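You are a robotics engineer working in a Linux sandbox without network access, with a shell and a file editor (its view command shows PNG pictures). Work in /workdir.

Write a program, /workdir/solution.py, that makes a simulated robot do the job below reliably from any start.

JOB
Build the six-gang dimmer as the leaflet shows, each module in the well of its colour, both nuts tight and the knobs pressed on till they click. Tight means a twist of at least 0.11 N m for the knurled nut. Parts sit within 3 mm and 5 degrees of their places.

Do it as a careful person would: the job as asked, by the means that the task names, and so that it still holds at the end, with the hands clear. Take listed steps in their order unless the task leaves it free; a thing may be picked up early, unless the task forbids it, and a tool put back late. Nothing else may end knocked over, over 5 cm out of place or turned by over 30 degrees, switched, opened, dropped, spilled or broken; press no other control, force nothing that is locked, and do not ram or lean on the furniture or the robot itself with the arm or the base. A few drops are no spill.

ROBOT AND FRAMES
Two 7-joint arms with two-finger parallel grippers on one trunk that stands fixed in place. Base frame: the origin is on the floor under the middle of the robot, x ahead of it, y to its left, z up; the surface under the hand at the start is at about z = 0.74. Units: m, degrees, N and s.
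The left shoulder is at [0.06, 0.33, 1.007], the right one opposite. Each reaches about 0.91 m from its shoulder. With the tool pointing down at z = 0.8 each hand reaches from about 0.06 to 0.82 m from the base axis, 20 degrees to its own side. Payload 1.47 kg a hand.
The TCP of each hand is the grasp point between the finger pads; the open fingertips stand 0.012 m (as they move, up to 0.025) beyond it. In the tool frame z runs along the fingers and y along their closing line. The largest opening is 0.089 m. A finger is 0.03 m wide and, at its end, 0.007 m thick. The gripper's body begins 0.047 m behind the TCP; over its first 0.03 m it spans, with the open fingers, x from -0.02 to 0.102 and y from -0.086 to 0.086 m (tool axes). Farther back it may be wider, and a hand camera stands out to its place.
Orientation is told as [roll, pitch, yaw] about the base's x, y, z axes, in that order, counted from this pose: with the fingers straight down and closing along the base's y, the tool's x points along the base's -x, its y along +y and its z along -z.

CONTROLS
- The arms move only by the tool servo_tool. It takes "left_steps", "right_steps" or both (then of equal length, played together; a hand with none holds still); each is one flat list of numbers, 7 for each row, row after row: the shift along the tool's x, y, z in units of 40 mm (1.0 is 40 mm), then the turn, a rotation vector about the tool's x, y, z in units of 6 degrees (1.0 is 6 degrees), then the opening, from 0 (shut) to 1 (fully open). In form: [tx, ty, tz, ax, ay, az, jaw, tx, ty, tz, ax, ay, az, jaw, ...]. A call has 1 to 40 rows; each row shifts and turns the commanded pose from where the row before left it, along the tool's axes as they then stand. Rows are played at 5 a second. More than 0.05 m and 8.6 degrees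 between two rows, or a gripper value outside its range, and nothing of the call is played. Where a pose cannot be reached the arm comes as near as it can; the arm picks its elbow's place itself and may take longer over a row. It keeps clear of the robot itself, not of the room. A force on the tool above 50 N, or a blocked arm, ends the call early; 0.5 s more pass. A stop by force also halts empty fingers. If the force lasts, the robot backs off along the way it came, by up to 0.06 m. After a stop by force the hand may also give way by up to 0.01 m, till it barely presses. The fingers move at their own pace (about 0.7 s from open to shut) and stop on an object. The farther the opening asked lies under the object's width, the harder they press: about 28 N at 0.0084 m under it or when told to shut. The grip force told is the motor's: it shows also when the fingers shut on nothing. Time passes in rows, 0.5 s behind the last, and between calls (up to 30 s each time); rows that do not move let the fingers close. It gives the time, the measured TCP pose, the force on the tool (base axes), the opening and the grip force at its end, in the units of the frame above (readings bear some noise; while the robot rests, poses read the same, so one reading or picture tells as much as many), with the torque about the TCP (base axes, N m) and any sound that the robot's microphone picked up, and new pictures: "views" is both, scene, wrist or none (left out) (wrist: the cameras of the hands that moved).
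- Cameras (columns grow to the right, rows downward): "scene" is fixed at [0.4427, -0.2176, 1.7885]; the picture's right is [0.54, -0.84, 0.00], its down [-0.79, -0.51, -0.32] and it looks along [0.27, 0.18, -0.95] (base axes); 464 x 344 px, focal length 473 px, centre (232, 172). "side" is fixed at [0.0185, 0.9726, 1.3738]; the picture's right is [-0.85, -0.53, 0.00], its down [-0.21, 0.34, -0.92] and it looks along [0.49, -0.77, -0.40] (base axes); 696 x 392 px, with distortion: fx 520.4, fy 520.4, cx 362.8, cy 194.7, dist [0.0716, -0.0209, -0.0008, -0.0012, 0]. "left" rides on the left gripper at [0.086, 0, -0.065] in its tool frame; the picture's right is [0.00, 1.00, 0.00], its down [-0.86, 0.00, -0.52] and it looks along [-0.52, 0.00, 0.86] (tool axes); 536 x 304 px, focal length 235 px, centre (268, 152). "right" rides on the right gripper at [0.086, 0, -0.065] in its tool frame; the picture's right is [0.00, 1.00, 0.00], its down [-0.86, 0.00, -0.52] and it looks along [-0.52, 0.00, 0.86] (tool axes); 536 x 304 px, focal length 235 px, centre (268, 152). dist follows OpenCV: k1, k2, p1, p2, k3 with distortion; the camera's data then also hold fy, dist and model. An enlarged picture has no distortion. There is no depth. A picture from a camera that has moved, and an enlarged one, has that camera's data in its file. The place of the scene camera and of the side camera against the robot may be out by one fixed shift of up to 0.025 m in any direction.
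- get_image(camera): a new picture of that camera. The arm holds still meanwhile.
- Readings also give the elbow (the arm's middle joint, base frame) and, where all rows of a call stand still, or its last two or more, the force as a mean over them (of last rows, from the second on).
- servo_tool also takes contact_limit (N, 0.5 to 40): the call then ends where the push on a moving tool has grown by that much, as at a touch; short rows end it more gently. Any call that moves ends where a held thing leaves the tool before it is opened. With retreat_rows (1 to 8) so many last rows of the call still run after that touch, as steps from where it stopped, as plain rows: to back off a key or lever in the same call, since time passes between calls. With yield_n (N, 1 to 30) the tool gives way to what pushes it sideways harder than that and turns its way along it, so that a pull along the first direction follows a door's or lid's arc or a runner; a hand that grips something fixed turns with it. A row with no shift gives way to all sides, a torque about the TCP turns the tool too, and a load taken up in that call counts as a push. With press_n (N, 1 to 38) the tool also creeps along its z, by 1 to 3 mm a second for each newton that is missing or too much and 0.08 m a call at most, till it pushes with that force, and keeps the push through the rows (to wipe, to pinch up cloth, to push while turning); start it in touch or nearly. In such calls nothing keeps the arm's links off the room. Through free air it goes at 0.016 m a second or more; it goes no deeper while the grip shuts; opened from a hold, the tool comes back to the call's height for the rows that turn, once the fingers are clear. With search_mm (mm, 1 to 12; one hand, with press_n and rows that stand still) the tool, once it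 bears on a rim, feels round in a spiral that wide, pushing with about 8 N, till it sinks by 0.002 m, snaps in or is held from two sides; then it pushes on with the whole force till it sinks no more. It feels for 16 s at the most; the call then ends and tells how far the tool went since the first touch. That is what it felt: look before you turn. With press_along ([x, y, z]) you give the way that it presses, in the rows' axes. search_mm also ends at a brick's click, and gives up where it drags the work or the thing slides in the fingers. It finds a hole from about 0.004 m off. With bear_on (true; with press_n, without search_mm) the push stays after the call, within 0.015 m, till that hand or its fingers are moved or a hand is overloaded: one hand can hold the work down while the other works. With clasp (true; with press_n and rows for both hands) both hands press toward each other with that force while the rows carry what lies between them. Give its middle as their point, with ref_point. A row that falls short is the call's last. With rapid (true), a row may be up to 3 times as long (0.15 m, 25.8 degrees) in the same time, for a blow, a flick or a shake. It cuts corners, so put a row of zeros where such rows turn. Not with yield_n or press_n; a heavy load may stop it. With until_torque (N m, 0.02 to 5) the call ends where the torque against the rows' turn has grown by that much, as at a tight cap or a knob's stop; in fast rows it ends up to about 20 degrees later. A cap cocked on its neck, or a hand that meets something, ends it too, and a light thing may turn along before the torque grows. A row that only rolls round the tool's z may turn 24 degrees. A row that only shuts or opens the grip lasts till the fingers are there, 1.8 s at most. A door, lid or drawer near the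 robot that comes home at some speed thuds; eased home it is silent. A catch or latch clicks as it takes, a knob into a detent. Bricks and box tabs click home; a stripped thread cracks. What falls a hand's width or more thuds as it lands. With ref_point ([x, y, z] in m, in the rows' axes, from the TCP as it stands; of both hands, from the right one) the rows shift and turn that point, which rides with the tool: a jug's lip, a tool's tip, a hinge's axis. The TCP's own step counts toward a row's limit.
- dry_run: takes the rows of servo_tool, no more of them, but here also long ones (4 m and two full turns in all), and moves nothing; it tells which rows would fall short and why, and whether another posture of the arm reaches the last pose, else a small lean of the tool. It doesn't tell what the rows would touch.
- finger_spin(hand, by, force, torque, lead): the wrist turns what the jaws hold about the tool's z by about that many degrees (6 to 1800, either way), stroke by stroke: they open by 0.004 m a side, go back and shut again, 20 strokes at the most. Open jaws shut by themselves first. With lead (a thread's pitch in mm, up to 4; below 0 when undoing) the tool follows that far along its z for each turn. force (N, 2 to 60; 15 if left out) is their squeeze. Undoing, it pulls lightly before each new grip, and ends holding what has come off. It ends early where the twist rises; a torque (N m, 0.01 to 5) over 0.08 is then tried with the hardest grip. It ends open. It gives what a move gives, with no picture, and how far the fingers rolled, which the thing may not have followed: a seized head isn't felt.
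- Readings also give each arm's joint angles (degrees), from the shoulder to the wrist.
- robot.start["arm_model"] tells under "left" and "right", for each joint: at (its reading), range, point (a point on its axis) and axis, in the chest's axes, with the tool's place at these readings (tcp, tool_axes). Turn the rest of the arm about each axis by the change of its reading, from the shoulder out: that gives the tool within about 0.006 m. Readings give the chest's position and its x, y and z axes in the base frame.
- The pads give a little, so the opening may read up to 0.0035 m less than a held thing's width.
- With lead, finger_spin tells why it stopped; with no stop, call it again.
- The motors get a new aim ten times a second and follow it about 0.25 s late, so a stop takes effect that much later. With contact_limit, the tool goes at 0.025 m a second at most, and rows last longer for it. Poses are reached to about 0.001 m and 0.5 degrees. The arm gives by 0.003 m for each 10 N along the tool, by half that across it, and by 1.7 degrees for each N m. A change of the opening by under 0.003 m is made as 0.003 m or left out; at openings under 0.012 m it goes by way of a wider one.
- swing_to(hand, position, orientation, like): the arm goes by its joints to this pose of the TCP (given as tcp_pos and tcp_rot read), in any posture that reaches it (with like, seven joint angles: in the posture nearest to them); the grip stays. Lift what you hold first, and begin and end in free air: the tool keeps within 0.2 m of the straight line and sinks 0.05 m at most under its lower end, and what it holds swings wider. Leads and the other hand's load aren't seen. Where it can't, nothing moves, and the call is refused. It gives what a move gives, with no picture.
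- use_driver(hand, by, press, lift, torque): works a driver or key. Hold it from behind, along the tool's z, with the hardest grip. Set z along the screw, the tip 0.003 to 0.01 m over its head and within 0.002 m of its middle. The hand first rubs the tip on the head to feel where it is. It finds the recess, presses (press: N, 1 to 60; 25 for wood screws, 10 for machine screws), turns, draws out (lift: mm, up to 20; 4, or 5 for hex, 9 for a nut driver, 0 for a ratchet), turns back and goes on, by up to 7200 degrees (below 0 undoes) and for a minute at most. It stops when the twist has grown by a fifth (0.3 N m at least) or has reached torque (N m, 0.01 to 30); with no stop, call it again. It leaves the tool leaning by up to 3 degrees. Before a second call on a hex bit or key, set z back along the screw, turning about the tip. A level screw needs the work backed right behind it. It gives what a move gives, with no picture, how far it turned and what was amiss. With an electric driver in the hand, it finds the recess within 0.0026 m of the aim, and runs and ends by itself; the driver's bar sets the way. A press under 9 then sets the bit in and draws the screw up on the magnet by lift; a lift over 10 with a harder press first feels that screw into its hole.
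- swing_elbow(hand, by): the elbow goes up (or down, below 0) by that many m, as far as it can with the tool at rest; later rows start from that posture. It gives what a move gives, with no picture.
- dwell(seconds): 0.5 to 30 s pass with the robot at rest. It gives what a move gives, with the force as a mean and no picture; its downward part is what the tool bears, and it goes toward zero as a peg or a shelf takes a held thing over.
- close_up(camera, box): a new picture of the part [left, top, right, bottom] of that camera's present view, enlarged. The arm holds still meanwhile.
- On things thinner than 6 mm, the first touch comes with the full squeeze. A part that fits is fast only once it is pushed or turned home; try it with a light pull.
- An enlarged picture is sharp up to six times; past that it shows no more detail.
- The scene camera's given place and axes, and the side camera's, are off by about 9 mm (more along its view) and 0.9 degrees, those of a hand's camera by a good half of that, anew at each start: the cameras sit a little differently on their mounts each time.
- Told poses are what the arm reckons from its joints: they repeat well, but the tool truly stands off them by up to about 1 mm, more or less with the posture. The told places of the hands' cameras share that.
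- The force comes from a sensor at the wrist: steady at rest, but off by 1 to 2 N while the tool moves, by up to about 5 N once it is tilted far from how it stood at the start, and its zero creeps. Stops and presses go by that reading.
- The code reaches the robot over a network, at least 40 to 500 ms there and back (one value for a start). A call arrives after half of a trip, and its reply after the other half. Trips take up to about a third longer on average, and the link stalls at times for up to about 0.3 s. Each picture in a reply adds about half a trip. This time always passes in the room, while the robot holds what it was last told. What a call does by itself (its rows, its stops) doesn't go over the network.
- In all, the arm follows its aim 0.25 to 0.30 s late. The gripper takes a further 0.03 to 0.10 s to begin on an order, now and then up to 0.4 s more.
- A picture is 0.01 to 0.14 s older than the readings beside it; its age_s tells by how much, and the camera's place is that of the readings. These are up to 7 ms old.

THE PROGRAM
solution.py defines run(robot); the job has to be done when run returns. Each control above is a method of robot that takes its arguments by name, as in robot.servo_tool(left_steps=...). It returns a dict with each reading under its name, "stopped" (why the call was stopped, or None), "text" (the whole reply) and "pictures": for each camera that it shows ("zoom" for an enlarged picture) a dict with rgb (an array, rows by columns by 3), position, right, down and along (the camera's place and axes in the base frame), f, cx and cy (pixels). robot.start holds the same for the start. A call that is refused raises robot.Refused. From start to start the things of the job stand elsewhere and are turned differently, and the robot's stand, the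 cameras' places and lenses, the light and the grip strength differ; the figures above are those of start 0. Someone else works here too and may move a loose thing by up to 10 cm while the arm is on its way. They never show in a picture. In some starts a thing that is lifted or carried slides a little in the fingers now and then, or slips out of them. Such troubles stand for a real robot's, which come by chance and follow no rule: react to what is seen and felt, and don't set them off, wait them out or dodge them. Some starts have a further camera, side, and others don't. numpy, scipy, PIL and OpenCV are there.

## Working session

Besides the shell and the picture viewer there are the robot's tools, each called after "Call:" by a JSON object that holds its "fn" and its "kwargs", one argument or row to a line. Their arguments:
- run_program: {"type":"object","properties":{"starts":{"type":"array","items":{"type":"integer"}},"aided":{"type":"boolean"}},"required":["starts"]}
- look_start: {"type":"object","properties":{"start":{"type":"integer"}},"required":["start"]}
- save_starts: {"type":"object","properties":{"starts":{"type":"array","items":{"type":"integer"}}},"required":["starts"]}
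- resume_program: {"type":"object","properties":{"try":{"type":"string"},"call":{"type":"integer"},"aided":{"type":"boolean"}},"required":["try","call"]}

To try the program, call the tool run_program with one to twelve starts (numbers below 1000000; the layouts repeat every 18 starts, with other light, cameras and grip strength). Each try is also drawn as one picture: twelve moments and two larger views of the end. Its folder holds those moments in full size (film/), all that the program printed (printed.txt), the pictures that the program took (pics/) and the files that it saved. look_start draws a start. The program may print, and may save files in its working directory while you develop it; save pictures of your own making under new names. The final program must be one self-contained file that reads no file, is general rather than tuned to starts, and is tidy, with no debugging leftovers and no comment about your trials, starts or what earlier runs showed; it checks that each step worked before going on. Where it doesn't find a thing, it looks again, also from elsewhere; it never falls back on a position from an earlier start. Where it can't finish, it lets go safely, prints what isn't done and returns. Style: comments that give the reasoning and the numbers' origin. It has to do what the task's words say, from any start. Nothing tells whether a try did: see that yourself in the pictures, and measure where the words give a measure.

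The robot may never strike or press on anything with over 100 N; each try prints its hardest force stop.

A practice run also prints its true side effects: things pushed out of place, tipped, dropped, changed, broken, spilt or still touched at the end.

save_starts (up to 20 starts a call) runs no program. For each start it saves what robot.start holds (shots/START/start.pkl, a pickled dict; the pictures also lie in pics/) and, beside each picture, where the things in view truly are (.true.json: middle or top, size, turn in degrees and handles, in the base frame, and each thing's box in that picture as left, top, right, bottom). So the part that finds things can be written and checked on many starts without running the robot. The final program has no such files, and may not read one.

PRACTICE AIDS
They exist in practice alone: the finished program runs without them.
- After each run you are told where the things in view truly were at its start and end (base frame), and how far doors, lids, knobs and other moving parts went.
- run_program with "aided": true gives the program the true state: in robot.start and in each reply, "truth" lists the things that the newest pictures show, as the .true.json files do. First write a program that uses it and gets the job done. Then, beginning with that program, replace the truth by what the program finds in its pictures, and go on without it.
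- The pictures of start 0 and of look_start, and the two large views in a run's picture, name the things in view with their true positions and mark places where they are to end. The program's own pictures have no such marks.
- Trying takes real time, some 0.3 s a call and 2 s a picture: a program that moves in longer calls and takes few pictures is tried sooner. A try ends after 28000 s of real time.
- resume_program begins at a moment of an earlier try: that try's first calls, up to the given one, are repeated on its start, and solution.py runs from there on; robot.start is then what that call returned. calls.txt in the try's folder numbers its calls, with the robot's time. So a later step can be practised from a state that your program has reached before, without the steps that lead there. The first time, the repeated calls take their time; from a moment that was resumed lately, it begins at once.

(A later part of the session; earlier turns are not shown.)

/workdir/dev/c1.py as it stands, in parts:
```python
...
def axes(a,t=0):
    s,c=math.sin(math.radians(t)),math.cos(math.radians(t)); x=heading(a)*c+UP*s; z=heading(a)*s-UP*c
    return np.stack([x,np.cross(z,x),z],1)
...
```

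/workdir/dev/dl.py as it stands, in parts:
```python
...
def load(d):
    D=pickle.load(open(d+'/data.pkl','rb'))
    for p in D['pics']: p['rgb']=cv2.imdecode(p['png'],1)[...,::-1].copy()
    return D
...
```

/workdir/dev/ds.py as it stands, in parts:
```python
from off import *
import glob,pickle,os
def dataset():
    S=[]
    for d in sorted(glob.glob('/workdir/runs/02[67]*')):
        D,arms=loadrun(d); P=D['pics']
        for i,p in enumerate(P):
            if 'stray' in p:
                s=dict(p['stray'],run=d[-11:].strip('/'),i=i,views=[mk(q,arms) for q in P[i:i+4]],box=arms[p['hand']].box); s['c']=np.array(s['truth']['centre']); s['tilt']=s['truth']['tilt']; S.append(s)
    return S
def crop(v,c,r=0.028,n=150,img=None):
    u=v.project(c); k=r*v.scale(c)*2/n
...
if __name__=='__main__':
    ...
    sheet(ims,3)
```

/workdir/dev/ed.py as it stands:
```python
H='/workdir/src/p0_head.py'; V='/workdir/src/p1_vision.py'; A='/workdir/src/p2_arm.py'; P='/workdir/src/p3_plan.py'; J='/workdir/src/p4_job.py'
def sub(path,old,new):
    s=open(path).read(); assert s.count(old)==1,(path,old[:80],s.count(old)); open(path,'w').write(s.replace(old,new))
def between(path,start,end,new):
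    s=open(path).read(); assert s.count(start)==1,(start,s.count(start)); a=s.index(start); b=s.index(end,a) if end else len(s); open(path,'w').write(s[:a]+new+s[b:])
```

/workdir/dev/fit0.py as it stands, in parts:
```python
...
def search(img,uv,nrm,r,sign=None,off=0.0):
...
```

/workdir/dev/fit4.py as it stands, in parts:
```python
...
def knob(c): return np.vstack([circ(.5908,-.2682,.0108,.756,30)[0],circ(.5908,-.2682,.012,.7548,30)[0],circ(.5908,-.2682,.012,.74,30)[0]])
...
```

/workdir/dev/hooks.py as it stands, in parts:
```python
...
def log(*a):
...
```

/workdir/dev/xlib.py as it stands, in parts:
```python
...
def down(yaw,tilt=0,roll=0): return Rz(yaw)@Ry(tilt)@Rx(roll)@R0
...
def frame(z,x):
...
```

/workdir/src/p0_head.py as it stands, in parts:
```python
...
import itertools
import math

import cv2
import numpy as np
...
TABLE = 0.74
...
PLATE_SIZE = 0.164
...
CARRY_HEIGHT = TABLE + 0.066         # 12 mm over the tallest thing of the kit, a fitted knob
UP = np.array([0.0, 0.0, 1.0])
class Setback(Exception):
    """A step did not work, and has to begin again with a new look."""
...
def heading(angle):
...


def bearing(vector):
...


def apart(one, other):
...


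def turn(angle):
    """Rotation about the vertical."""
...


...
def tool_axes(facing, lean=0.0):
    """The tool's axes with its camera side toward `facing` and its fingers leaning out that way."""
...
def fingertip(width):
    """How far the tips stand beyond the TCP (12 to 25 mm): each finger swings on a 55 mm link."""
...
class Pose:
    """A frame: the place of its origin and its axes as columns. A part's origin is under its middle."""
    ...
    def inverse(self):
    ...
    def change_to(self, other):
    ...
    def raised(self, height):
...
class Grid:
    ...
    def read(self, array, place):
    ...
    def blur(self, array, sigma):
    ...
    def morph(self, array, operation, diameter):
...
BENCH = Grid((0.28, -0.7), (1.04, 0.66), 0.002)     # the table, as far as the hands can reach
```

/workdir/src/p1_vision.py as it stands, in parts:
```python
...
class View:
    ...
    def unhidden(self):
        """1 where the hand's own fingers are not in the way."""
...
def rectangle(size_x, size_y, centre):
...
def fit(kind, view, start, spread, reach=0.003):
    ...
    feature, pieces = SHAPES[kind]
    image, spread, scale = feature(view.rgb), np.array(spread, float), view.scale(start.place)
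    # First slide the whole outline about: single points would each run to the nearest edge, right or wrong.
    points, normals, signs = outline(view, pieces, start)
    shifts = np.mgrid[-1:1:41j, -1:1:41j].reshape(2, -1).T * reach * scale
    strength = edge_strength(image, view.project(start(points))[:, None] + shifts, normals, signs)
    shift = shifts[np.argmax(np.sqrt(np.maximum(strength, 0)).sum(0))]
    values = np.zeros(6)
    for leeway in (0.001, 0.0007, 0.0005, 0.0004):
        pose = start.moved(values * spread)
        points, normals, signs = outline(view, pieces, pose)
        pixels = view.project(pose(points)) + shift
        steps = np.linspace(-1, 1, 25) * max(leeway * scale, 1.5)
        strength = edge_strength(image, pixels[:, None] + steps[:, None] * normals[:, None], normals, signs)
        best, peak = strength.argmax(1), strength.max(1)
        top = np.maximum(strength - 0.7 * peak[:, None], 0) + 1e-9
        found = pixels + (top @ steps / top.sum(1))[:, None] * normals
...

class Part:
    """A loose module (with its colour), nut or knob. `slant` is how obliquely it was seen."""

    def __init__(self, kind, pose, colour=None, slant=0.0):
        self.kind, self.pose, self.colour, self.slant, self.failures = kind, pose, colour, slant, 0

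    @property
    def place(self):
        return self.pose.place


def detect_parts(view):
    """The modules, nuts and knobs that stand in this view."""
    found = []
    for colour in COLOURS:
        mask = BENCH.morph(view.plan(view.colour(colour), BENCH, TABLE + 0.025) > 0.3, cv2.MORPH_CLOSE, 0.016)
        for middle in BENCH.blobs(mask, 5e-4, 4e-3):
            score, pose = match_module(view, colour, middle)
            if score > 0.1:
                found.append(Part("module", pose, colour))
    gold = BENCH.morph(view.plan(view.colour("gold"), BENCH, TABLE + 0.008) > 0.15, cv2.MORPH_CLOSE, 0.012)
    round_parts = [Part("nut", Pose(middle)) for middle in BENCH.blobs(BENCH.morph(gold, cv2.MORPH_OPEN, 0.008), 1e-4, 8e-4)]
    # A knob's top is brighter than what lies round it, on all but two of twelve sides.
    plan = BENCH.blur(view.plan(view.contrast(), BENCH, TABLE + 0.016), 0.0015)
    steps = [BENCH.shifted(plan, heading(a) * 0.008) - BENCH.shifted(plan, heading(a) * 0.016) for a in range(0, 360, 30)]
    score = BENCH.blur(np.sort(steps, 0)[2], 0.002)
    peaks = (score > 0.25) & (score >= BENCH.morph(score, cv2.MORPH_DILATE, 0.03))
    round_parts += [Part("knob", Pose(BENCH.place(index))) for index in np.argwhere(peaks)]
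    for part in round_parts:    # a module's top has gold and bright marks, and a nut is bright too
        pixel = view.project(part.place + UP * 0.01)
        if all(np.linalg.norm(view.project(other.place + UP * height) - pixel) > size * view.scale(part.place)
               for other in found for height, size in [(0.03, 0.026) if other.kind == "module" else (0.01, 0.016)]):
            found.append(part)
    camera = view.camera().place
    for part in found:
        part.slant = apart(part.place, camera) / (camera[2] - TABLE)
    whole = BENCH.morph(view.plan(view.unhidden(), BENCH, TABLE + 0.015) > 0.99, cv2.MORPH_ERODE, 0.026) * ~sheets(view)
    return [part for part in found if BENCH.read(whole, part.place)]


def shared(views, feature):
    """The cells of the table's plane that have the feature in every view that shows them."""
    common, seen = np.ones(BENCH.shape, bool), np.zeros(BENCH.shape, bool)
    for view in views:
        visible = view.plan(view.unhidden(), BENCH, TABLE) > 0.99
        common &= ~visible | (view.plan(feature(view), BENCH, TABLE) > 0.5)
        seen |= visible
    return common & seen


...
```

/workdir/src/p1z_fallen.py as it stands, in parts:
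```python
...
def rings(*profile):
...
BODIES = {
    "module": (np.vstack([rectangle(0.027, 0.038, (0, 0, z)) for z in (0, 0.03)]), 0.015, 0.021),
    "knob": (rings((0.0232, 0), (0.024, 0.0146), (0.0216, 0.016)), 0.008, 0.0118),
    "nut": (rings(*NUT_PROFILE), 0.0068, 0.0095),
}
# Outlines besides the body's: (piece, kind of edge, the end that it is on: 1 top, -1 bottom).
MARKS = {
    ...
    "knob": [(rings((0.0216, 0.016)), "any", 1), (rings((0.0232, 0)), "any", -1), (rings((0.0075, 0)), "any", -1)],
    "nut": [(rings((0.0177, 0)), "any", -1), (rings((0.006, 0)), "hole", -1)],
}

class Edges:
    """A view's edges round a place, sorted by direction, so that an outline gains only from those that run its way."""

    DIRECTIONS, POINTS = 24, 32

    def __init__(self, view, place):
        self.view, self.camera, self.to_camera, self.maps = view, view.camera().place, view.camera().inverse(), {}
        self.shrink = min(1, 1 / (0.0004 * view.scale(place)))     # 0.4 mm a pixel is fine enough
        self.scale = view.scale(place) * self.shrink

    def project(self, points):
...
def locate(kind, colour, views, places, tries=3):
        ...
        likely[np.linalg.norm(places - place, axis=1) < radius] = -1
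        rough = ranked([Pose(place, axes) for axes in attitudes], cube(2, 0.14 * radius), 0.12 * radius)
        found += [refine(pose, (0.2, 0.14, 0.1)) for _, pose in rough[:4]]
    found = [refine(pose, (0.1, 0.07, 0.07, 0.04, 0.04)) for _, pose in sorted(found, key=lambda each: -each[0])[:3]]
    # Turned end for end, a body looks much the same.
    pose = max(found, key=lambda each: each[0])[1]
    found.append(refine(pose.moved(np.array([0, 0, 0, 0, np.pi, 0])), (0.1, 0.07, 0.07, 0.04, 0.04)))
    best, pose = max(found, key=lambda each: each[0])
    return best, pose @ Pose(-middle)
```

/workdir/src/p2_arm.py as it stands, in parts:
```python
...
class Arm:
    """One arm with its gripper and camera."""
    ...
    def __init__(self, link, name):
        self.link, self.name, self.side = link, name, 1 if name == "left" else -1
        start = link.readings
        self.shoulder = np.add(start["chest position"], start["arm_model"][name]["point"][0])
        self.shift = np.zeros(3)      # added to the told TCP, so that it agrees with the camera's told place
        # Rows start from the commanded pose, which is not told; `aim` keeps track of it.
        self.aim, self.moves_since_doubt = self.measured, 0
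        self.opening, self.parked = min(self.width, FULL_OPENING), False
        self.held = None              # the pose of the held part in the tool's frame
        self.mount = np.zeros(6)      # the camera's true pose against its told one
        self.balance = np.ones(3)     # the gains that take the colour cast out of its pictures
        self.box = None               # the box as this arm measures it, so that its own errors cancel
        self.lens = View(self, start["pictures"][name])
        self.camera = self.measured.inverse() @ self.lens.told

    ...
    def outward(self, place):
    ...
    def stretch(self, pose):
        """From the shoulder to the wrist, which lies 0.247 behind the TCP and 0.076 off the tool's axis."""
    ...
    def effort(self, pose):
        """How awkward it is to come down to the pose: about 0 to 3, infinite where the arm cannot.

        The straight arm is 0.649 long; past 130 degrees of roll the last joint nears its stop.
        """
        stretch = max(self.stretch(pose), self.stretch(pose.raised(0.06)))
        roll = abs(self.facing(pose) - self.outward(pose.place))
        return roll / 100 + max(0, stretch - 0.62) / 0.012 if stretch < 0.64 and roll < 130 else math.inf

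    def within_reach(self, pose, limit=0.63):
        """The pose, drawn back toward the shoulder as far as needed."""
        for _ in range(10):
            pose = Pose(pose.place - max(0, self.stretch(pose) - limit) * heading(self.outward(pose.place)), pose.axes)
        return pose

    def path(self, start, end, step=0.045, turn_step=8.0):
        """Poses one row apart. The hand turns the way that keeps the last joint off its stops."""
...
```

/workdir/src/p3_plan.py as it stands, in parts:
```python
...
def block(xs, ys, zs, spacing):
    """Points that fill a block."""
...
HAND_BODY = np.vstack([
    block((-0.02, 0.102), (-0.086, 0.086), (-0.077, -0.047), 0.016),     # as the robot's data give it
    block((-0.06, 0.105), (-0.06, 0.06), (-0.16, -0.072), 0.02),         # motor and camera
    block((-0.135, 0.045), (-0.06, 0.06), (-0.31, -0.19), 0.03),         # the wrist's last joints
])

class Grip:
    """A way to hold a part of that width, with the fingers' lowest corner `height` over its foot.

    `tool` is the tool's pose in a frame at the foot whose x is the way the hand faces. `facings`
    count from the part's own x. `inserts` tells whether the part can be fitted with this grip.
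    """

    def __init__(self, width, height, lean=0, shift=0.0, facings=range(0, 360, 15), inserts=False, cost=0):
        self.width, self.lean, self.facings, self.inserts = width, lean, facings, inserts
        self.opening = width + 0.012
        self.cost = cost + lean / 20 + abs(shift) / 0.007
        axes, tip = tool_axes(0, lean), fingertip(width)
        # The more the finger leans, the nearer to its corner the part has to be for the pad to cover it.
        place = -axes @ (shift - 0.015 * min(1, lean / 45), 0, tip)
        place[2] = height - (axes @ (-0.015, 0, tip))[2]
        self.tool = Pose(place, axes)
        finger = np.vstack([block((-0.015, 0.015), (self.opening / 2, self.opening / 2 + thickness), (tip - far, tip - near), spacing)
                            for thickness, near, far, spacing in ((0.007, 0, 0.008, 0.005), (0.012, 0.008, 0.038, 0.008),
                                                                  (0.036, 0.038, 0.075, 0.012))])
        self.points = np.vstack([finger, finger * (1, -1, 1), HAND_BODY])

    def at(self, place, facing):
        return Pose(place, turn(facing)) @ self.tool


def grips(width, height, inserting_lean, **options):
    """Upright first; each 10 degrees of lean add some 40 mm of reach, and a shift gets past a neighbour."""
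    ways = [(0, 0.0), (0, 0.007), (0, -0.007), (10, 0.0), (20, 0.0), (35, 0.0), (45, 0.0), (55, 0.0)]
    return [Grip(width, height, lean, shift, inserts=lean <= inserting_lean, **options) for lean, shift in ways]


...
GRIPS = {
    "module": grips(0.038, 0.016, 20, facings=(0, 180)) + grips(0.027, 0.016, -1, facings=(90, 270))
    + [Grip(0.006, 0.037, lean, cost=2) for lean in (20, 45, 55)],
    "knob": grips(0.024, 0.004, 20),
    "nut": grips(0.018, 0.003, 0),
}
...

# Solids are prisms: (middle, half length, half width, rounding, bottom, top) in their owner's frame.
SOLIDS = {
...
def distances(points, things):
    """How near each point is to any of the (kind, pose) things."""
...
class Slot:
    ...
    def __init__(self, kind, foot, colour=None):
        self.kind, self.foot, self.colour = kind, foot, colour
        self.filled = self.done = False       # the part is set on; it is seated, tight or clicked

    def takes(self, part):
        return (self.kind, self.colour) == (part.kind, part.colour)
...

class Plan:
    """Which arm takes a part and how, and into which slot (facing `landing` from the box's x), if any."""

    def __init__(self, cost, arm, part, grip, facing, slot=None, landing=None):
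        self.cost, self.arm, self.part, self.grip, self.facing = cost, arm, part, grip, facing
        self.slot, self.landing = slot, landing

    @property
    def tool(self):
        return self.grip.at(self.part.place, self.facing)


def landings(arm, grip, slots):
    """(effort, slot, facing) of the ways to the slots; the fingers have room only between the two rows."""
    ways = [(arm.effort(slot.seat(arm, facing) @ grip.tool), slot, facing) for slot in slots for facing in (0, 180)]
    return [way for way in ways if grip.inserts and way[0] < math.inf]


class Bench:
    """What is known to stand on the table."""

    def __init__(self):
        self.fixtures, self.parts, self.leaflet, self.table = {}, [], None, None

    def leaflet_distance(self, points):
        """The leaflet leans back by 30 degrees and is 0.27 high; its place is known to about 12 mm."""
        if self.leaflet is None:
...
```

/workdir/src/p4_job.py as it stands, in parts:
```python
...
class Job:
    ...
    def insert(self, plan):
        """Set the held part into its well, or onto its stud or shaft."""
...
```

View /tmp/m.png

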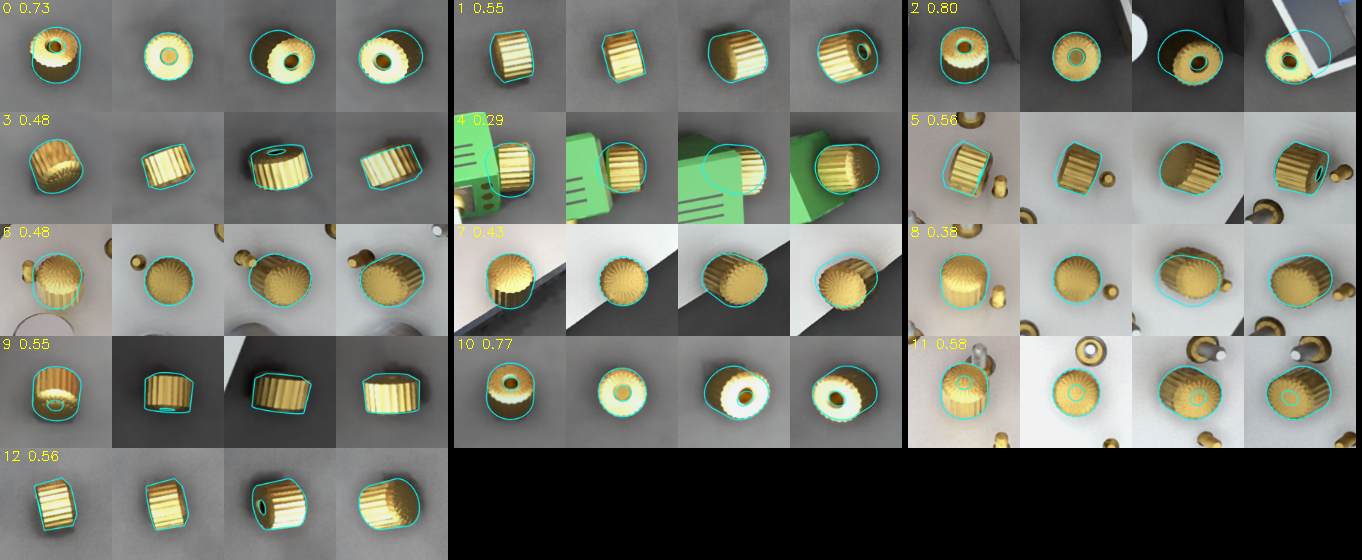

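```bash
cd /workdir; python - <<'E'
import sys; sys.path.insert(0,'dev')
from ed import *
F='/workdir/src/p1z_fallen.py'
sub(F,'''"nut": [(rings((0.0177, 0)), "any", -1), (rings((0.006, 0)), "hole", -1)],''','''"nut": [(rings((0.018, 0.0112)), "any", 1), (rings((0.0177, 0)), "any", -1)] + [(rings((0.006, 0)), "hole", -1)] * 2,''')
E
cd dev; export OMP_NUM_THREADS=1; python loc.py nut near; cp /tmp/m.png /tmp/n.png; for k in knob nut module; do python loc.py $k wide; python loc.py $k wideneg;  python loc.py $k nearneg; done
```

```text
['nut', 'near'] 0.84 0.60 0.93 0.55 0.33! 0.62 0.58 0.52 0.44 0.53 0.90 0.68 0.59  4.8s
4 q 0.33 err [ 3.2  1.4 -0.2] tilt 66/89 4.2s
['knob', 'wide'] 0.50 0.51 0.61 0.48! 0.52 0.51 0.58 0.57 0.54 0.46! 0.74  4.0s
3 q 0.48 err [ 1.7 -2.1  0. ] tilt 6/0 3.5s
9 q 0.46 err [-0.4  0.7 -0.3] tilt 102/87 3.4s
['knob', 'wideneg'] 0.33! 0.29! 0.21! 0.21! 0.28! 0.25! 0.29! 0.24! 0.37! 0.36! 0.36!  4.2s
['knob', 'nearneg'] 0.49! 0.23! 0.82! 0.37! 0.24! 0.27! 0.24! 0.23! 0.31! 0.31! 0.29! 0.42! 0.49! 0.45! 0.36! 0.46! 0.36! 0.33! 0.34! 0.24! 0.36! 0.24! 0.47! 0.30! 0.44! 0.32!  3.0s
['nut', 'wide'] 0.73 0.59 0.59 0.48! 0.51 0.69  6.1s
3 q 0.48 err [ 1.8 -1.9  1.3] tilt 59/0 5.8s
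['nut', 'wideneg'] 0.29! 0.13! 0.18! 0.29! 0.30! 0.26!  6.3s
['nut', 'nearneg'] 0.24! 0.13! 0.29! 0.08! 0.23! 0.30! 0.18! 0.12! 0.24! 0.09! 0.16! 0.12! 0.14!  3.7s
['module', 'wide'] 0.66 0.70 0.69  7.5s

['module', 'wideneg'] 0.38! 0.31! 0.17!  8.4s
['module', 'nearneg'] 0.21! 0.16! 0.16! 0.17! 0.20! 0.14! 0.18! 0.20! 0.14! 0.17! 0.15! 0.14! 0.22! 0.20! 0.15!  7.0s
```

View /tmp/n.png

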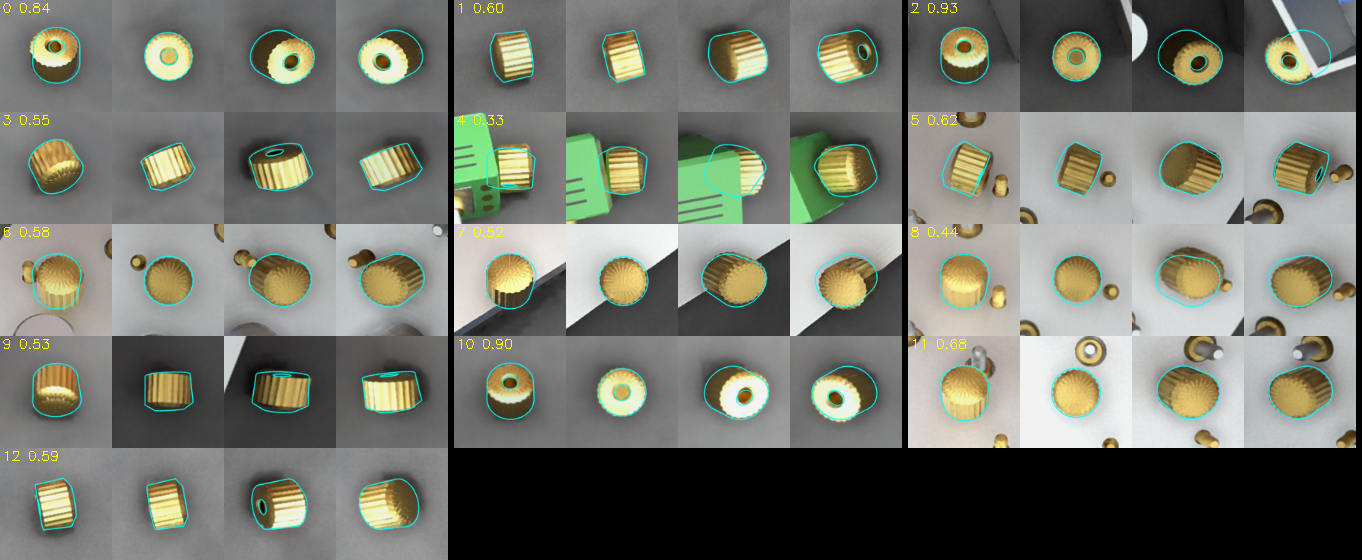

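```bash
cd /workdir; python - <<'E'
import pickle,numpy as np,re,glob,sys
S=pickle.load(open('shots/0/start.pkl','rb')); m=S['arm_model']['left']
for k in('at','range','point','axis'): print(k,np.round(m[k],3).tolist())
sys.path.insert(0,'dev'); from off import *
a={h:FA(h) for h in('left','right')}; R=[]
for f in glob.glob('runs/02[5-8]*/log.txt'):
    for l in open(f):
        g=re.search(r'#\d+ ([lr]) \w+ \d+ .*?\[([-\d., ]+)\] \[([-\d., ]+)\] F .* w [\d.]+ \[([-\d, ]+)\]',l)
        if g:
            p=np.array(eval(g[2]))/1000; r=eval(g[3]); q=eval(g[4]); A=a['left' if g[1]=='l' else 'right']
            P=Pose(p,Rotation.from_euler('xyz',r,degrees=True).as_matrix()@Arm.TOOL_AT_ZERO); R.append((A.stretch(P),*q,np.degrees(np.arcsin(P.axes[2,0])),p[2],apart(p,A.shoulder)))
R=np.array(R); R=R[np.argsort(R[:,0])]; np.set_printoptions(precision=2,suppress=True)
print(R[[0,3,10,30,100,300]]); print(R[np.argsort(-abs(R[:,6]))][[0,10,100]])
E
cat dev/mock.py
```

```text
at [73.51, -17.39, -42.98, 120.38, -12.32, 72.94, -144.46]
range [[-175.0, 175.0], [-116.0, 118.0], [-175.0, 175.0], [-3.0, 181.0], [-175.0, 175.0], [-95.0, 178.0], [-175.0, 175.0]]
point [[0.06, 0.33, 0.0], [0.06, 0.33, 0.0], [0.035, 0.414, 0.28], [0.08, 0.389, 0.291], [0.374, 0.199, 0.263], [0.374, 0.199, 0.263], [0.436, 0.155, 0.166]]
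axis [[0.0, 0.0, -1.0], [0.959, 0.284, 0.0], [0.085, -0.287, -0.954], [0.517, 0.832, -0.204], [-0.778, 0.556, 0.294], [0.581, 0.814, 0.0], [0.0, -0.001, 1.0]]
[[   0.07   34.    -46.    -23.    171.   -150.      1.    130.     55.      0.92    0.32]
 [   0.08   23.    -45.    -55.    177.   -145.     16.    106.     49.6     0.86    0.31]
 [   0.16   56.     23.    -38.    176.     -8.    -69.     15.     54.9     0.84    0.38]
 [   0.21  -92.    -26.    102.    161.    -43.    -51.     38.     48.      0.86    0.44]
 [   0.24 -157.     56.    141.    158.    -39.     44.     12.     30.9     1.      0.36]
 [   0.3    32.     26.    -20.    149.     -6.    -54.     11.     59.7     0.86    0.54]]
[[   0.6  -113.    -49.    116.     66.     43.     89.    -20.     -0.1     0.99    0.63]
 [   0.63   15.     46.     26.     50.    -18.     87.   -103.      0.      0.98    0.67]
 [   0.62   36.     39.     -6.     59.      4.     82.     98.      0.1     0.98    0.65]]
"""kinematic mock: catches coding errors, row limits, and near misses of the hand with things"""
import sys,os,types; sys.path.insert(0,'/workdir/dev'); import numpy as np,pickle,math
from lay import truth
BOX={0:(.61,.02),1:(.61,.02),2:(.668,-.078),3:(.61,.08),4:(.62,-.005),5:(.63,.01),6:(.61,.02),7:(.59,.13),8:(.625,.12),9:(.61,.02),10:(.64,0),11:(.68,-.02),12:(.68,-.025),13:(.62,.125),14:(.6,.12),15:(.59,.03),16:(.6,-.07),17:(.61,.11)}
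LEAF=pickle.load(open('/workdir/dev/layouts.pkl','rb')) if os.path.exists('/workdir/dev/layouts.pkl') else {}
def go(s):
    M=types.ModuleType('m'); exec(open('/workdir/solution.py').read(),M.__dict__); P=M.Pose; R=M.Rotation
    T=truth(s); K={'dimmer module':'module','knurled nut':'nut','dimmer knob':'knob'}; cols=iter(M.COLOURS*2)
    things=[M.Part(K[t['name']],P((*t['centre'][:2],.74),M.turn(t['yaw']*('module' in t['name']))),next(cols) if 'module' in t['name'] else None) for t in T if t['name'] in K]
    for k,n in(('nut',2),('knob',6),('module',6)):
        if sum(t.kind==k for t in things)<n: things.append(M.Part(k,P((.47,.1,.74)),next(cols) if k=='module' else None))
    pl=[t for t in T if t['name']=='faceplate'][0]; plate=M.Part('plate',P((*pl['centre'][:2],.778),M.turn(pl['yaw']))); box=P((*LEAF.get(s,{}).get('box',BOX[s]),.744),M.turn(90))
    class Robot:
        class Refused(Exception): pass
        def __init__(r):
            r.start=pickle.load(open(f'/workdir/shots/{s}/start.pkl','rb')); r.last=dict(r.start); r.t=0; r.w={h:0.0888 for h in('left','right')}; r.hold={}; r.n=0; r.worst=0
            r.p={h:P(r.start[h+'_tcp_pos'],R.from_euler('xyz',r.start[h+'_tcp_rot'],degrees=True).as_matrix()@M.Arm.TOOL_AT_ZERO) for h in r.w}
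        def rep(r,**k):
            d=dict(r.last,time_s=r.t,stopped=None,text=''); r.n+=1
            for h,p in r.p.items(): d[h+'_tcp_pos']=p.place.tolist(); d[h+'_tcp_rot']=R.from_matrix(p.axes@M.Arm.TOOL_AT_ZERO).as_euler('xyz',degrees=True).round(1).tolist(); d[h+'_grip_width']=r.w[h]
            d.update(k); return d
        def swing_to(r,hand,position,orientation,like): r.p[hand]=P(position,R.from_euler('xyz',orientation,degrees=True).as_matrix()@M.Arm.TOOL_AT_ZERO); r.t+=3; return r.rep()
        def finger_spin(r,hand,by,**k):
            r.t+=60 if by>400 else 15; r.w[hand]=0.026; r.hold.pop(hand,0); return r.rep(**{'fingers rolled':by,'stopped':'twist' if by!=360 else None})
        def servo_tool(r,left_steps=None,right_steps=None,**k):
            h='left' if left_steps else 'right'; rows=np.reshape(left_steps or right_steps,(-1,7)); assert 1<=len(rows)<=40; r.t+=0.7; p0=r.p[h]
            for q in rows:
                assert np.linalg.norm(q[:3])*.04<=.05 and (np.linalg.norm(q[3:6])*6<=8.6 or (abs(q[[0,1,2,3,4]]).max()<1e-6 and abs(q[5])<=4)) and 0<=q[6]<=1,q
                r.p[h]=r.p[h].moved(np.append(q[:3]*.04,np.radians(q[3:6]*6))); r.t+=0.2; r.worst=max(r.worst,[a for a in job.arms if a.name==h][0].stretch(r.p[h]))
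            w=rows[-1][6]*.0888; tip=r.p[h]((0,0,0.02)); stop=None
            if h in r.hold:
                r.hold[h][0].pose=r.p[h]@r.hold[h][1]
                if w>r.w[h]:
                    t=r.hold.pop(h)[0]
                    if t is plate: t.pose=t.pose.raised(-0.0185)
                    elif t.place[2]<0.7415 and M.apart(t.place,box.place)>0.1: t.pose=P((*t.place[:2],.74),t.pose.axes)
            elif w<r.w[h]-0.011 and len(rows)==2:
                for t in things+[plate]:
                    if M.apart(t.place,tip)<0.02 and tip[2]-t.place[2]<0.06 and t.place[2]<0.741+0.05*(t is plate): r.hold[h]=(t,r.p[h].inverse()@t.pose); r.w[h]=0.047 if t is plate else w+0.009 if w>0 else 0.0055
            if h not in r.hold: r.w[h]=w
            if k.get('contact_limit',9)<=3: stop='touch'; r.p[h]=r.p[h].raised(0.003)
            return r.rep(stopped=stop,**(dict(heard='snap') if 'press_n' in k else {}))
        def get_image(r,camera): r.t+=.3; return r.rep(pictures={camera:r.pic(camera)})
        def close_up(r,camera,box): r.t+=.3; assert 0<=box[0]<box[2]<=536 and 0<=box[1]<box[3]<=304,box; return dict(pictures={'zoom':r.pic(camera)},text='')
        def pic(r,h):
            a=[a for a in job.arms if a.name==h][0]; c=r.p[h]@a.camera
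            return dict(r.start['pictures'][h],position=c.place,right=c.axes[:,0],down=c.axes[:,1],along=c.axes[:,2])
    M.fit=lambda kind,view,start,spread,reach=0:(start,0.9); M.detect_box=lambda v:(0.2,box); M.detect_plate=lambda v,h=0:(1,plate.pose)
    L=LEAF.get(s,{}).get('leaflet',((0.89,0.05,.74),0,0.42)); M.detect_leaflet=lambda v,p:(P(L[0],M.turn(L[1])),L[2]); M.solve_mount=lambda s,b:(np.zeros(6),box,0); M.match_module=lambda v,c,n:(1,min(things,key=lambda t:M.apart(t.place,n)).pose)
    M.detect_parts=lambda v:[M.Part(t.kind,t.pose,t.colour) for t in things if t.place[2]<.741]
    M.Arm.match_readings=lambda s,v:0; M.detect_table=lambda v:np.ones(M.BENCH.shape); M.Job.sits=lambda self,arm,slot:any(t.kind==slot.kind and M.apart(t.place,slot.seat(arm,0).place)<0.005 for t in things)
    robot=Robot(); job=M.Job(robot); lb=job.learn_bench
    def learn():
        lb()
        for sl,c in zip(job.slots,M.COLOURS*2): sl.colour=c
    job.learn_bench=learn; job.build(); print(s,'t %.0f calls %d stretch %.3f'%(robot.t,robot.n,robot.worst))
for s in map(int,sys.argv[1:]): go(s)
```

```bash
cd /workdir; grep -ho "heard[^]]*" runs/02[4-8]*/log.txt | cut -c1-80 | sed -E 's/[0-9.]+/N/g' | sort | uniq -c | sort -rn | head; cp -r src src_old_028; python - <<'E'
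import sys; sys.path.insert(0,'dev')
from ed import *
F='/workdir/src/p1z_fallen.py'
# ---------------- vision
between(V,"class Part:","def detect_parts(view):",'''class Part:
    """A loose module (with its colour), nut or knob."""

    def __init__(self, kind, pose, colour=None, sure=False):
        self.kind, self.pose, self.colour = kind, pose, colour
        self.sure = sure          # from straight above one cannot tell, say, a knob that stands on its head
        self.slant = 0.0          # how obliquely it was seen
        self.stuck = False        # it has fallen where no grip reaches it

    @property
    def place(self):
        return self.pose.place

    @property
    def stands(self):
        """Upright, and on the table."""
        return self.pose.tilt < 1 and abs(self.place[2] - TABLE) < 0.001


''')
sub(V,"def shared(views, feature):",'''def detect_marks(views):
    """For each cell, how much it stands out from the table round it, in most of the views that show it."""
    layers = []
    for view in views:
        plan = view.plan(np.log(view.rgb + 10), BENCH, TABLE + 0.01)
        detail = abs(BENCH.blur(plan, 0.0015) - BENCH.blur(plan, 0.006)).max(2)
        whole = BENCH.morph(view.plan(view.unhidden(), BENCH, TABLE + 0.01) > 0.99, cv2.MORPH_ERODE, 0.044)
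        layers.append(np.ma.array(BENCH.blur(detail, 0.005), mask=whole == 0))
    return np.ma.median(np.ma.stack(layers), 0).filled(0)


def shared(views, feature):''')
sub(V,"    for leeway in (0.001, 0.0007, 0.0005, 0.0004):","    for leeway in (0.004, 0.004, 0.002) * (reach > 0.01) + (0.001, 0.0007, 0.0005, 0.0004):")
sub(F,'''# Outlines besides''','''# The points of a part that can be its lowest.
HULLS = {kind: body for kind, (body, _, _) in BODIES.items()}
HULLS.update(module=np.vstack([HULLS["module"], UP * 0.045]), plate=rectangle(PLATE_SIZE, PLATE_SIZE, UP * -0.006))
# Outlines besides''')
sub(F,'''

class Edges:''','''
# Scores that a part reaches from near by, and other things round it do not.
CERTAIN = {"module": 0.3, "knob": 0.55, "nut": 0.35}


class Edges:''')
sub(F,'''    return best, pose @ Pose(-middle)
''','''    if pose.tilt < (6 if kind == "module" else 15) and abs(pose.place[2] - height - TABLE) < 0.003:
        return best, Pose((*pose.place[:2], TABLE), turn(pose.yaw))
    if kind != "module":      # round: let its y be level
        pose = Pose(pose.place, turn(bearing(pose.axes[:, 2])) @ Rotation.from_euler("y", pose.tilt, degrees=True).as_matrix())
    return best, pose @ Pose(-middle)
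''')
# ---------------- arm
sub(A,"        self.held = None              # the pose of the held part in the tool's frame\n","        self.held = self.load = None  # the held part's pose in the tool's frame, and its kind\n")
sub(A,'''        The straight arm is 0.649 long; past 130 degrees of roll the last joint nears its stop.
        """
        stretch = max(self.stretch(pose), self.stretch(pose.raised(0.06)))
        roll = abs(self.facing(pose) - self.outward(pose.place))
        return roll / 100 + max(0, stretch - 0.62) / 0.012 if stretch < 0.64 and roll < 130 else math.inf

    def within_reach(self, pose, limit=0.63):
        """The pose, drawn back toward the shoulder as far as needed."""
        for _ in range(10):
            pose = Pose(pose.place - max(0, self.stretch(pose) - limit) * heading(self.outward(pose.place)), pose.axes)
        return pose
''','''        The straight arm is 0.649 long and the folded one 0.2; past 130 degrees of roll the last joint nears its stop.
        """
        least, most = sorted((self.stretch(pose), self.stretch(pose.raised(0.06))))
        roll = abs(self.facing(pose) - self.outward(pose.place))
        if least < 0.22 or most > 0.64 or roll > 130:
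            return math.inf
        return roll / 100 + max(0, most - 0.62) / 0.012 + max(0, 0.28 - least) / 0.03

    def within_reach(self, pose, limit=0.63):
        """The pose, drawn in toward the shoulder or pushed out from it as far as needed."""
        for _ in range(10):
            stretch = self.stretch(pose)
            pose = Pose(pose.place + (np.clip(stretch, 0.22, limit) - stretch) * heading(self.outward(pose.place)), pose.axes)
        return pose

    def lowest(self, tool):
        """The height of the lowest point of the fingers and of what they hold, with the tool at that pose."""
        points = rectangle(0.03, self.width + 0.014, (0, 0, fingertip(self.width)))
        return tool(np.vstack([points, self.held(HULLS[self.load])]) if self.held else points)[:, 2].min()
''')
# ---------------- plan
between(P,"class Grip:","def grips(",'''class Jaws:
    """The hand, open by `room` more than a part's width. `points` fill it and its fingers' way, in the tool's frame."""

    def __init__(self, width, room=0.012):
        self.width, self.opening, self.tip = width, width + room, fingertip(width)
        finger = np.vstack([block((-0.015, 0.015), (width / 2, self.opening / 2 + thickness), (self.tip - far, self.tip - near), spacing)
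                            for thickness, near, far, spacing in ((0.007, 0, 0.008, 0.005), (0.012, 0.008, 0.038, 0.008),
                                                                  (0.036, 0.038, 0.075, 0.012))])
        self.points = np.vstack([finger, finger * (1, -1, 1), HAND_BODY])


class Grip(Jaws):
    """A way to hold a standing part of that width, with the fingers' lowest corner `height` over its foot.

    `tool` is the tool's pose in a frame at the foot whose x is the way the hand faces. `facings`
    count from the part's own x. `inserts` tells whether the part can be fitted with this grip.
    """

    def __init__(self, width, height, lean=0, shift=0.0, facings=range(0, 360, 15), inserts=False, cost=0):
        super().__init__(width)
        self.lean, self.facings, self.inserts = lean, facings, inserts
        self.cost = cost + lean / 20 + abs(shift) / 0.007
        axes = tool_axes(0, lean)
        # The more the finger leans, the nearer to its corner the part has to be for the pad to cover it.
        place = -axes @ (shift - 0.015 * min(1, lean / 45), 0, self.tip)
        place[2] = height - (axes @ (-0.015, 0, self.tip))[2]
        self.tool = Pose(place, axes)

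    def at(self, place, facing):
        return Pose(place, turn(facing)) @ self.tool


''')
sub(P,'''# Solids are prisms''','''# Holds on a part that lies anyhow: the width, the closing directions and the middle of the hold in the
# part's frame, and how deep between the fingers that middle may lie.
ROUND, AXIAL = [heading(angle) for angle in range(0, 360, 15)], [UP, -UP]
HOLDS = {
    "module": [(0.038, ROUND[6::12], 0.015, (8, 3, -3, -8)), (0.027, ROUND[::12], 0.015, (8, 3, -3, -8)), (0.045, AXIAL, 0.0225, (8, 5))],
    "knob": [(0.024, ROUND, 0.008, (6, 3)), (0.016, AXIAL, 0.008, (6, 3, -2))],
    "nut": [(0.018, ROUND, 0.0068, (5, 3)), (0.0135, AXIAL, 0.0068, (5, 2, -1))],
}
LEANS = (-15, 0, 15, 30, 45, 55)      # past these the camera or the wrist comes near the table

# Solids are prisms''')
sub(P,'''        self.filled = self.done = False       # the part is set on; it is seated, tight or clicked
''','''        self.filled = self.done = False       # the part is set on; it is seated, tight or clicked
        self.attempts = 0                     # at making it fast since it was set on
''')
between(P,"class Plan:","def landings(",'''class Plan:
    """Which arm takes a part and how. It goes into a slot, facing `landing` from the box's x, or else is set down."""

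    def __init__(self, cost, arm, part, grip, tool, held, lean, slot=None, landing=None):
        self.cost, self.arm, self.part, self.grip, self.tool = cost, arm, part, grip, tool
        self.held = held          # the part's pose in the tool's frame
        self.lean = lean          # the tool's, as it lets go
        self.slot, self.landing = slot, landing


''')
between(P,"class Bench:",None,'''def fetching_plans(arm, part, slots):
    """The ways to take a standing part."""
    for grip in GRIPS[part.kind]:
        # A part that this grip cannot fit is first set down at a better place, which takes as long again.
        ways = landings(arm, grip, [slot for slot in slots if slot.takes(part)])
        cost, slot, landing = min(ways, key=lambda way: way[0], default=(4, None, None))
        for facing in np.add(grip.facings, part.pose.yaw):
            tool = grip.at(part.place, facing)
            # Half a turn, or any turn of a round part, changes nothing; so one that is to be fitted counts as facing ahead.
            held = grip.tool.inverse() if slot else tool.inverse() @ part.pose
            yield Plan(cost + grip.cost, arm, part, grip, tool, held, grip.lean, slot, landing)


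def righting_plans(arm, part):
    """The ways to take a fallen part and to set it down nearer to upright.

    Going from one end of its lean to the other, the hand turns it by 70 degrees. Let go within 40
    degrees of upright, it falls onto its foot; one that stands on its head takes two such turns.
    """
    def outcome(jaws, held, lean):
        tool = Pose(np.zeros(3), tool_axes(0, lean))
        drop = (tool @ held)(HULLS[part.kind])[:, 2].min() - tool(rectangle(0.03, 0, UP * jaws.tip))[:, 2].min()
        return max((tool @ held).tilt, 10) / 8 + max(0, drop - 0.002) / 0.002 + abs(lean) / 100, lean

    for width, directions, height, depths in HOLDS[part.kind]:
        wide, narrow = Jaws(width), Jaws(width, 0.006)
        for closing, lean in itertools.product(directions @ part.pose.axes.T, LEANS):
            if abs(closing[2]) > 0.6:
                continue
            level = tool_axes(bearing(closing) + 90, lean)
            axes = Rotation.align_vectors(closing, level[:, 1])[0].as_matrix() @ level
            for shift, depth in itertools.product((0, -0.008, 0.008), depths):
                tool = Pose(part.pose(UP * height) - axes @ (shift, 0, wide.tip - depth / 1000), axes)
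                if tool(wide.points)[:, 2].min() > TABLE + 0.0015:
                    held = tool.inverse() @ part.pose
                    cost, last_lean = min(outcome(wide, held, each) for each in LEANS)
                    cost += 4 * abs(closing[2]) + abs(lean) / 100 + abs(shift) / 0.016 + (depths[0] - depth) / 6
                    yield Plan(cost, arm, part, wide, tool, held, last_lean)
                    yield Plan(cost + 1.5, arm, part, narrow, tool, held, last_lean)


class Bench:
    """What is known to be on the table."""

    def __init__(self):
        self.fixtures, self.parts, self.slots, self.leaflet, self.table = {}, [], [], None, None
        self.failed = []          # the tool's poses at grips that came to nothing

    def missing(self):
        """(kind, colour) of the parts that are neither fitted nor known to lie somewhere."""
        wanted = Counter((slot.kind, slot.colour) for slot in self.slots if not slot.filled)
        return list(wanted - Counter((part.kind, part.colour) for part in self.parts if part.sure))

    def things(self, parts):
        """(kind, pose) of the fixtures, of what is fitted, and of those loose parts."""
        fitted = [(slot.kind, self.fixtures["box"] @ Pose(slot.foot)) for slot in self.slots if slot.filled]
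        return [*self.fixtures.items(), *fitted, *((part.kind, part.pose) for part in parts)]

    def leaflet_distances(self, points):
        """The leaflet leans back by 30 degrees and is 0.27 high; its place is known to about 12 mm."""
        if self.leaflet is None:
            return np.ones(len(points))
        pose, width = self.leaflet
        x, y, z = pose.inverse()(points).T
        return np.max([z * 0.5 - x * 0.866, abs(y) - width / 2, z - 0.27], 0) - 0.012

    def clearance(self, points, without=None):
        things = self.things(part for part in self.parts if part is not without) + [("shade", self.fixtures["plate"])]
        low = points[points[:, 2] < CARRY_HEIGHT + 0.03]
        return distances(low, things).min(initial=self.leaflet_distances(points).min())

    def resting_places(self, kind, near, radius):
        """Where round a place such a part's middle can be: clear of all that is known, yet borne by something."""
        _, height, size = BODIES[kind]
        places = block(near[0] + (-radius, radius), near[1] + (-radius, radius), (TABLE + 0.006, TABLE + 0.07), size / 4)
        gaps = np.minimum(distances(places, self.things(part for part in self.parts if part.sure)), places[:, 2] - TABLE)
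        return places[(0.6 * height < gaps) & (gaps < 1.3 * size)]

    def note(self, view):
        """Take in the parts that a wide view shows on the open table."""
        for seen in detect_parts(view):
            spot = seen.place[None] + UP * 0.008
            if seen.slant > 1 or BENCH.read(self.table, seen.place) < 0.008 \\
                    or distances(spot, self.things([])) < 0.007 or self.leaflet_distances(spot) < -0.01:
                continue
            known = min(self.parts, key=lambda part: apart(part.place, seen.place), default=None)
            if known is None or apart(known.place, seen.place) > (0.026 if known.kind == "module" else 0.018):
                self.parts.append(seen)
            elif (known.kind, known.colour) == (seen.kind, seen.colour):
                if seen.slant < max(known.slant, 0.6) and known.stands:
                    known.pose, known.slant = seen.pose, seen.slant
            elif known.kind == "knob" and not known.sure:      # half hidden, a module's or nut's bright top passes for one
                self.parts[self.parts.index(known)] = seen

    def recount(self, views):
        """List the parts anew, the likelier ones last. Only those stay sure that stand where they stood."""
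        before, self.parts = [part for part in self.parts if part.sure], []
        for view in views:
            self.note(view)
        for part in before:
            twins = [seen for seen in self.parts if (seen.kind, seen.colour) == (part.kind, part.colour) and apart(seen.place, part.place) < 0.008]
            part.sure = bool(twins) and part.stands
            self.parts = [part] + [seen for seen in self.parts if seen not in twins]
        # A part that lies on its side passes for nothing, but it still stands out from the table.
        marks = detect_marks(views)
        peaks = np.argwhere((marks > 0.04) & (marks >= BENCH.morph(marks, cv2.MORPH_DILATE, 0.04)) & (self.table > 0.02))
        places = np.reshape([BENCH.place(index) for index in sorted(peaks, key=lambda index: -marks[tuple(index)])], (-1, 3))
        gaps = np.minimum(distances(places, self.things(self.parts) + [("shade", self.fixtures["plate"])]), self.leaflet_distances(places) + 0.01)
        self.parts[:0] = [Part("knob", Pose(place)) for place in places[gaps > 0.012][3::-1]]

    def best(self, plans, margin=0.002):
        """The cheapest of the plans that is within reach and keeps that margin from all else, or None."""
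        plans, best = list(plans), None
        for plan in plans:
            plan.cost += plan.arm.effort(plan.tool) + 0.5 * plan.arm.parked
            for tool in self.failed:      # rather another part, or else another grip
                change = tool.change_to(plan.tool)
                plan.cost += (np.linalg.norm(change[:3]) < 0.04) * (2 + 4 * (np.linalg.norm(change[3:]) < 0.2))
        for plan in sorted(plans, key=lambda plan: plan.cost):
            if plan.cost >= (best.cost if best else math.inf):
                break
            clearance = self.clearance(plan.tool(plan.grip.points), plan.part)
            plan.cost += max(0, 0.007 - clearance) / 0.002
            if clearance > margin and (best is None or plan.cost < best.cost):
                best = plan
        return best

    def free_spot(self, plan, taker):
        """The tool's pose for setting the held part down, nearest to where it was, for `taker` to take it upright."""
        arm, origin = plan.arm, plan.part.place
        rolls = [arm.facing(plan.tool) - arm.outward(plan.tool.place)] * plan.part.stands + [0, 45, -45, 90, -90]
        spots = sorted(block((0.4, 0.74), (-0.5, 0.5), (TABLE, TABLE), 0.02), key=lambda spot: apart(spot, origin))
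        for room, spot in itertools.product((0.06, 0.04), spots):
            if 0.4 < apart(spot, taker.shoulder) < 0.64 and self.clearance(spot[None]) > room \\
                    and apart(spot, arm.box.place) > 0.1 + room and BENCH.read(self.table, spot) > 0.1:
                for roll in rolls:
                    axes = tool_axes(arm.outward(spot) + roll, plan.lean)
                    tool = Pose(spot - axes @ arm.held(UP * BODIES[arm.load][1]), axes)
                    tool = tool.raised(TABLE - arm.lowest(tool))
                    if arm.effort(tool) < math.inf and arm.stretch(tool) > 0.3 and self.clearance(tool(plan.grip.points)) > 0.008:
                        return tool
        raise Setback("there is no free spot on the table")
''')
sub(H,"import math\n","import math\nfrom collections import Counter\n")
E
```

```text
    109 heard: snap'
     12 heard: thud'
```

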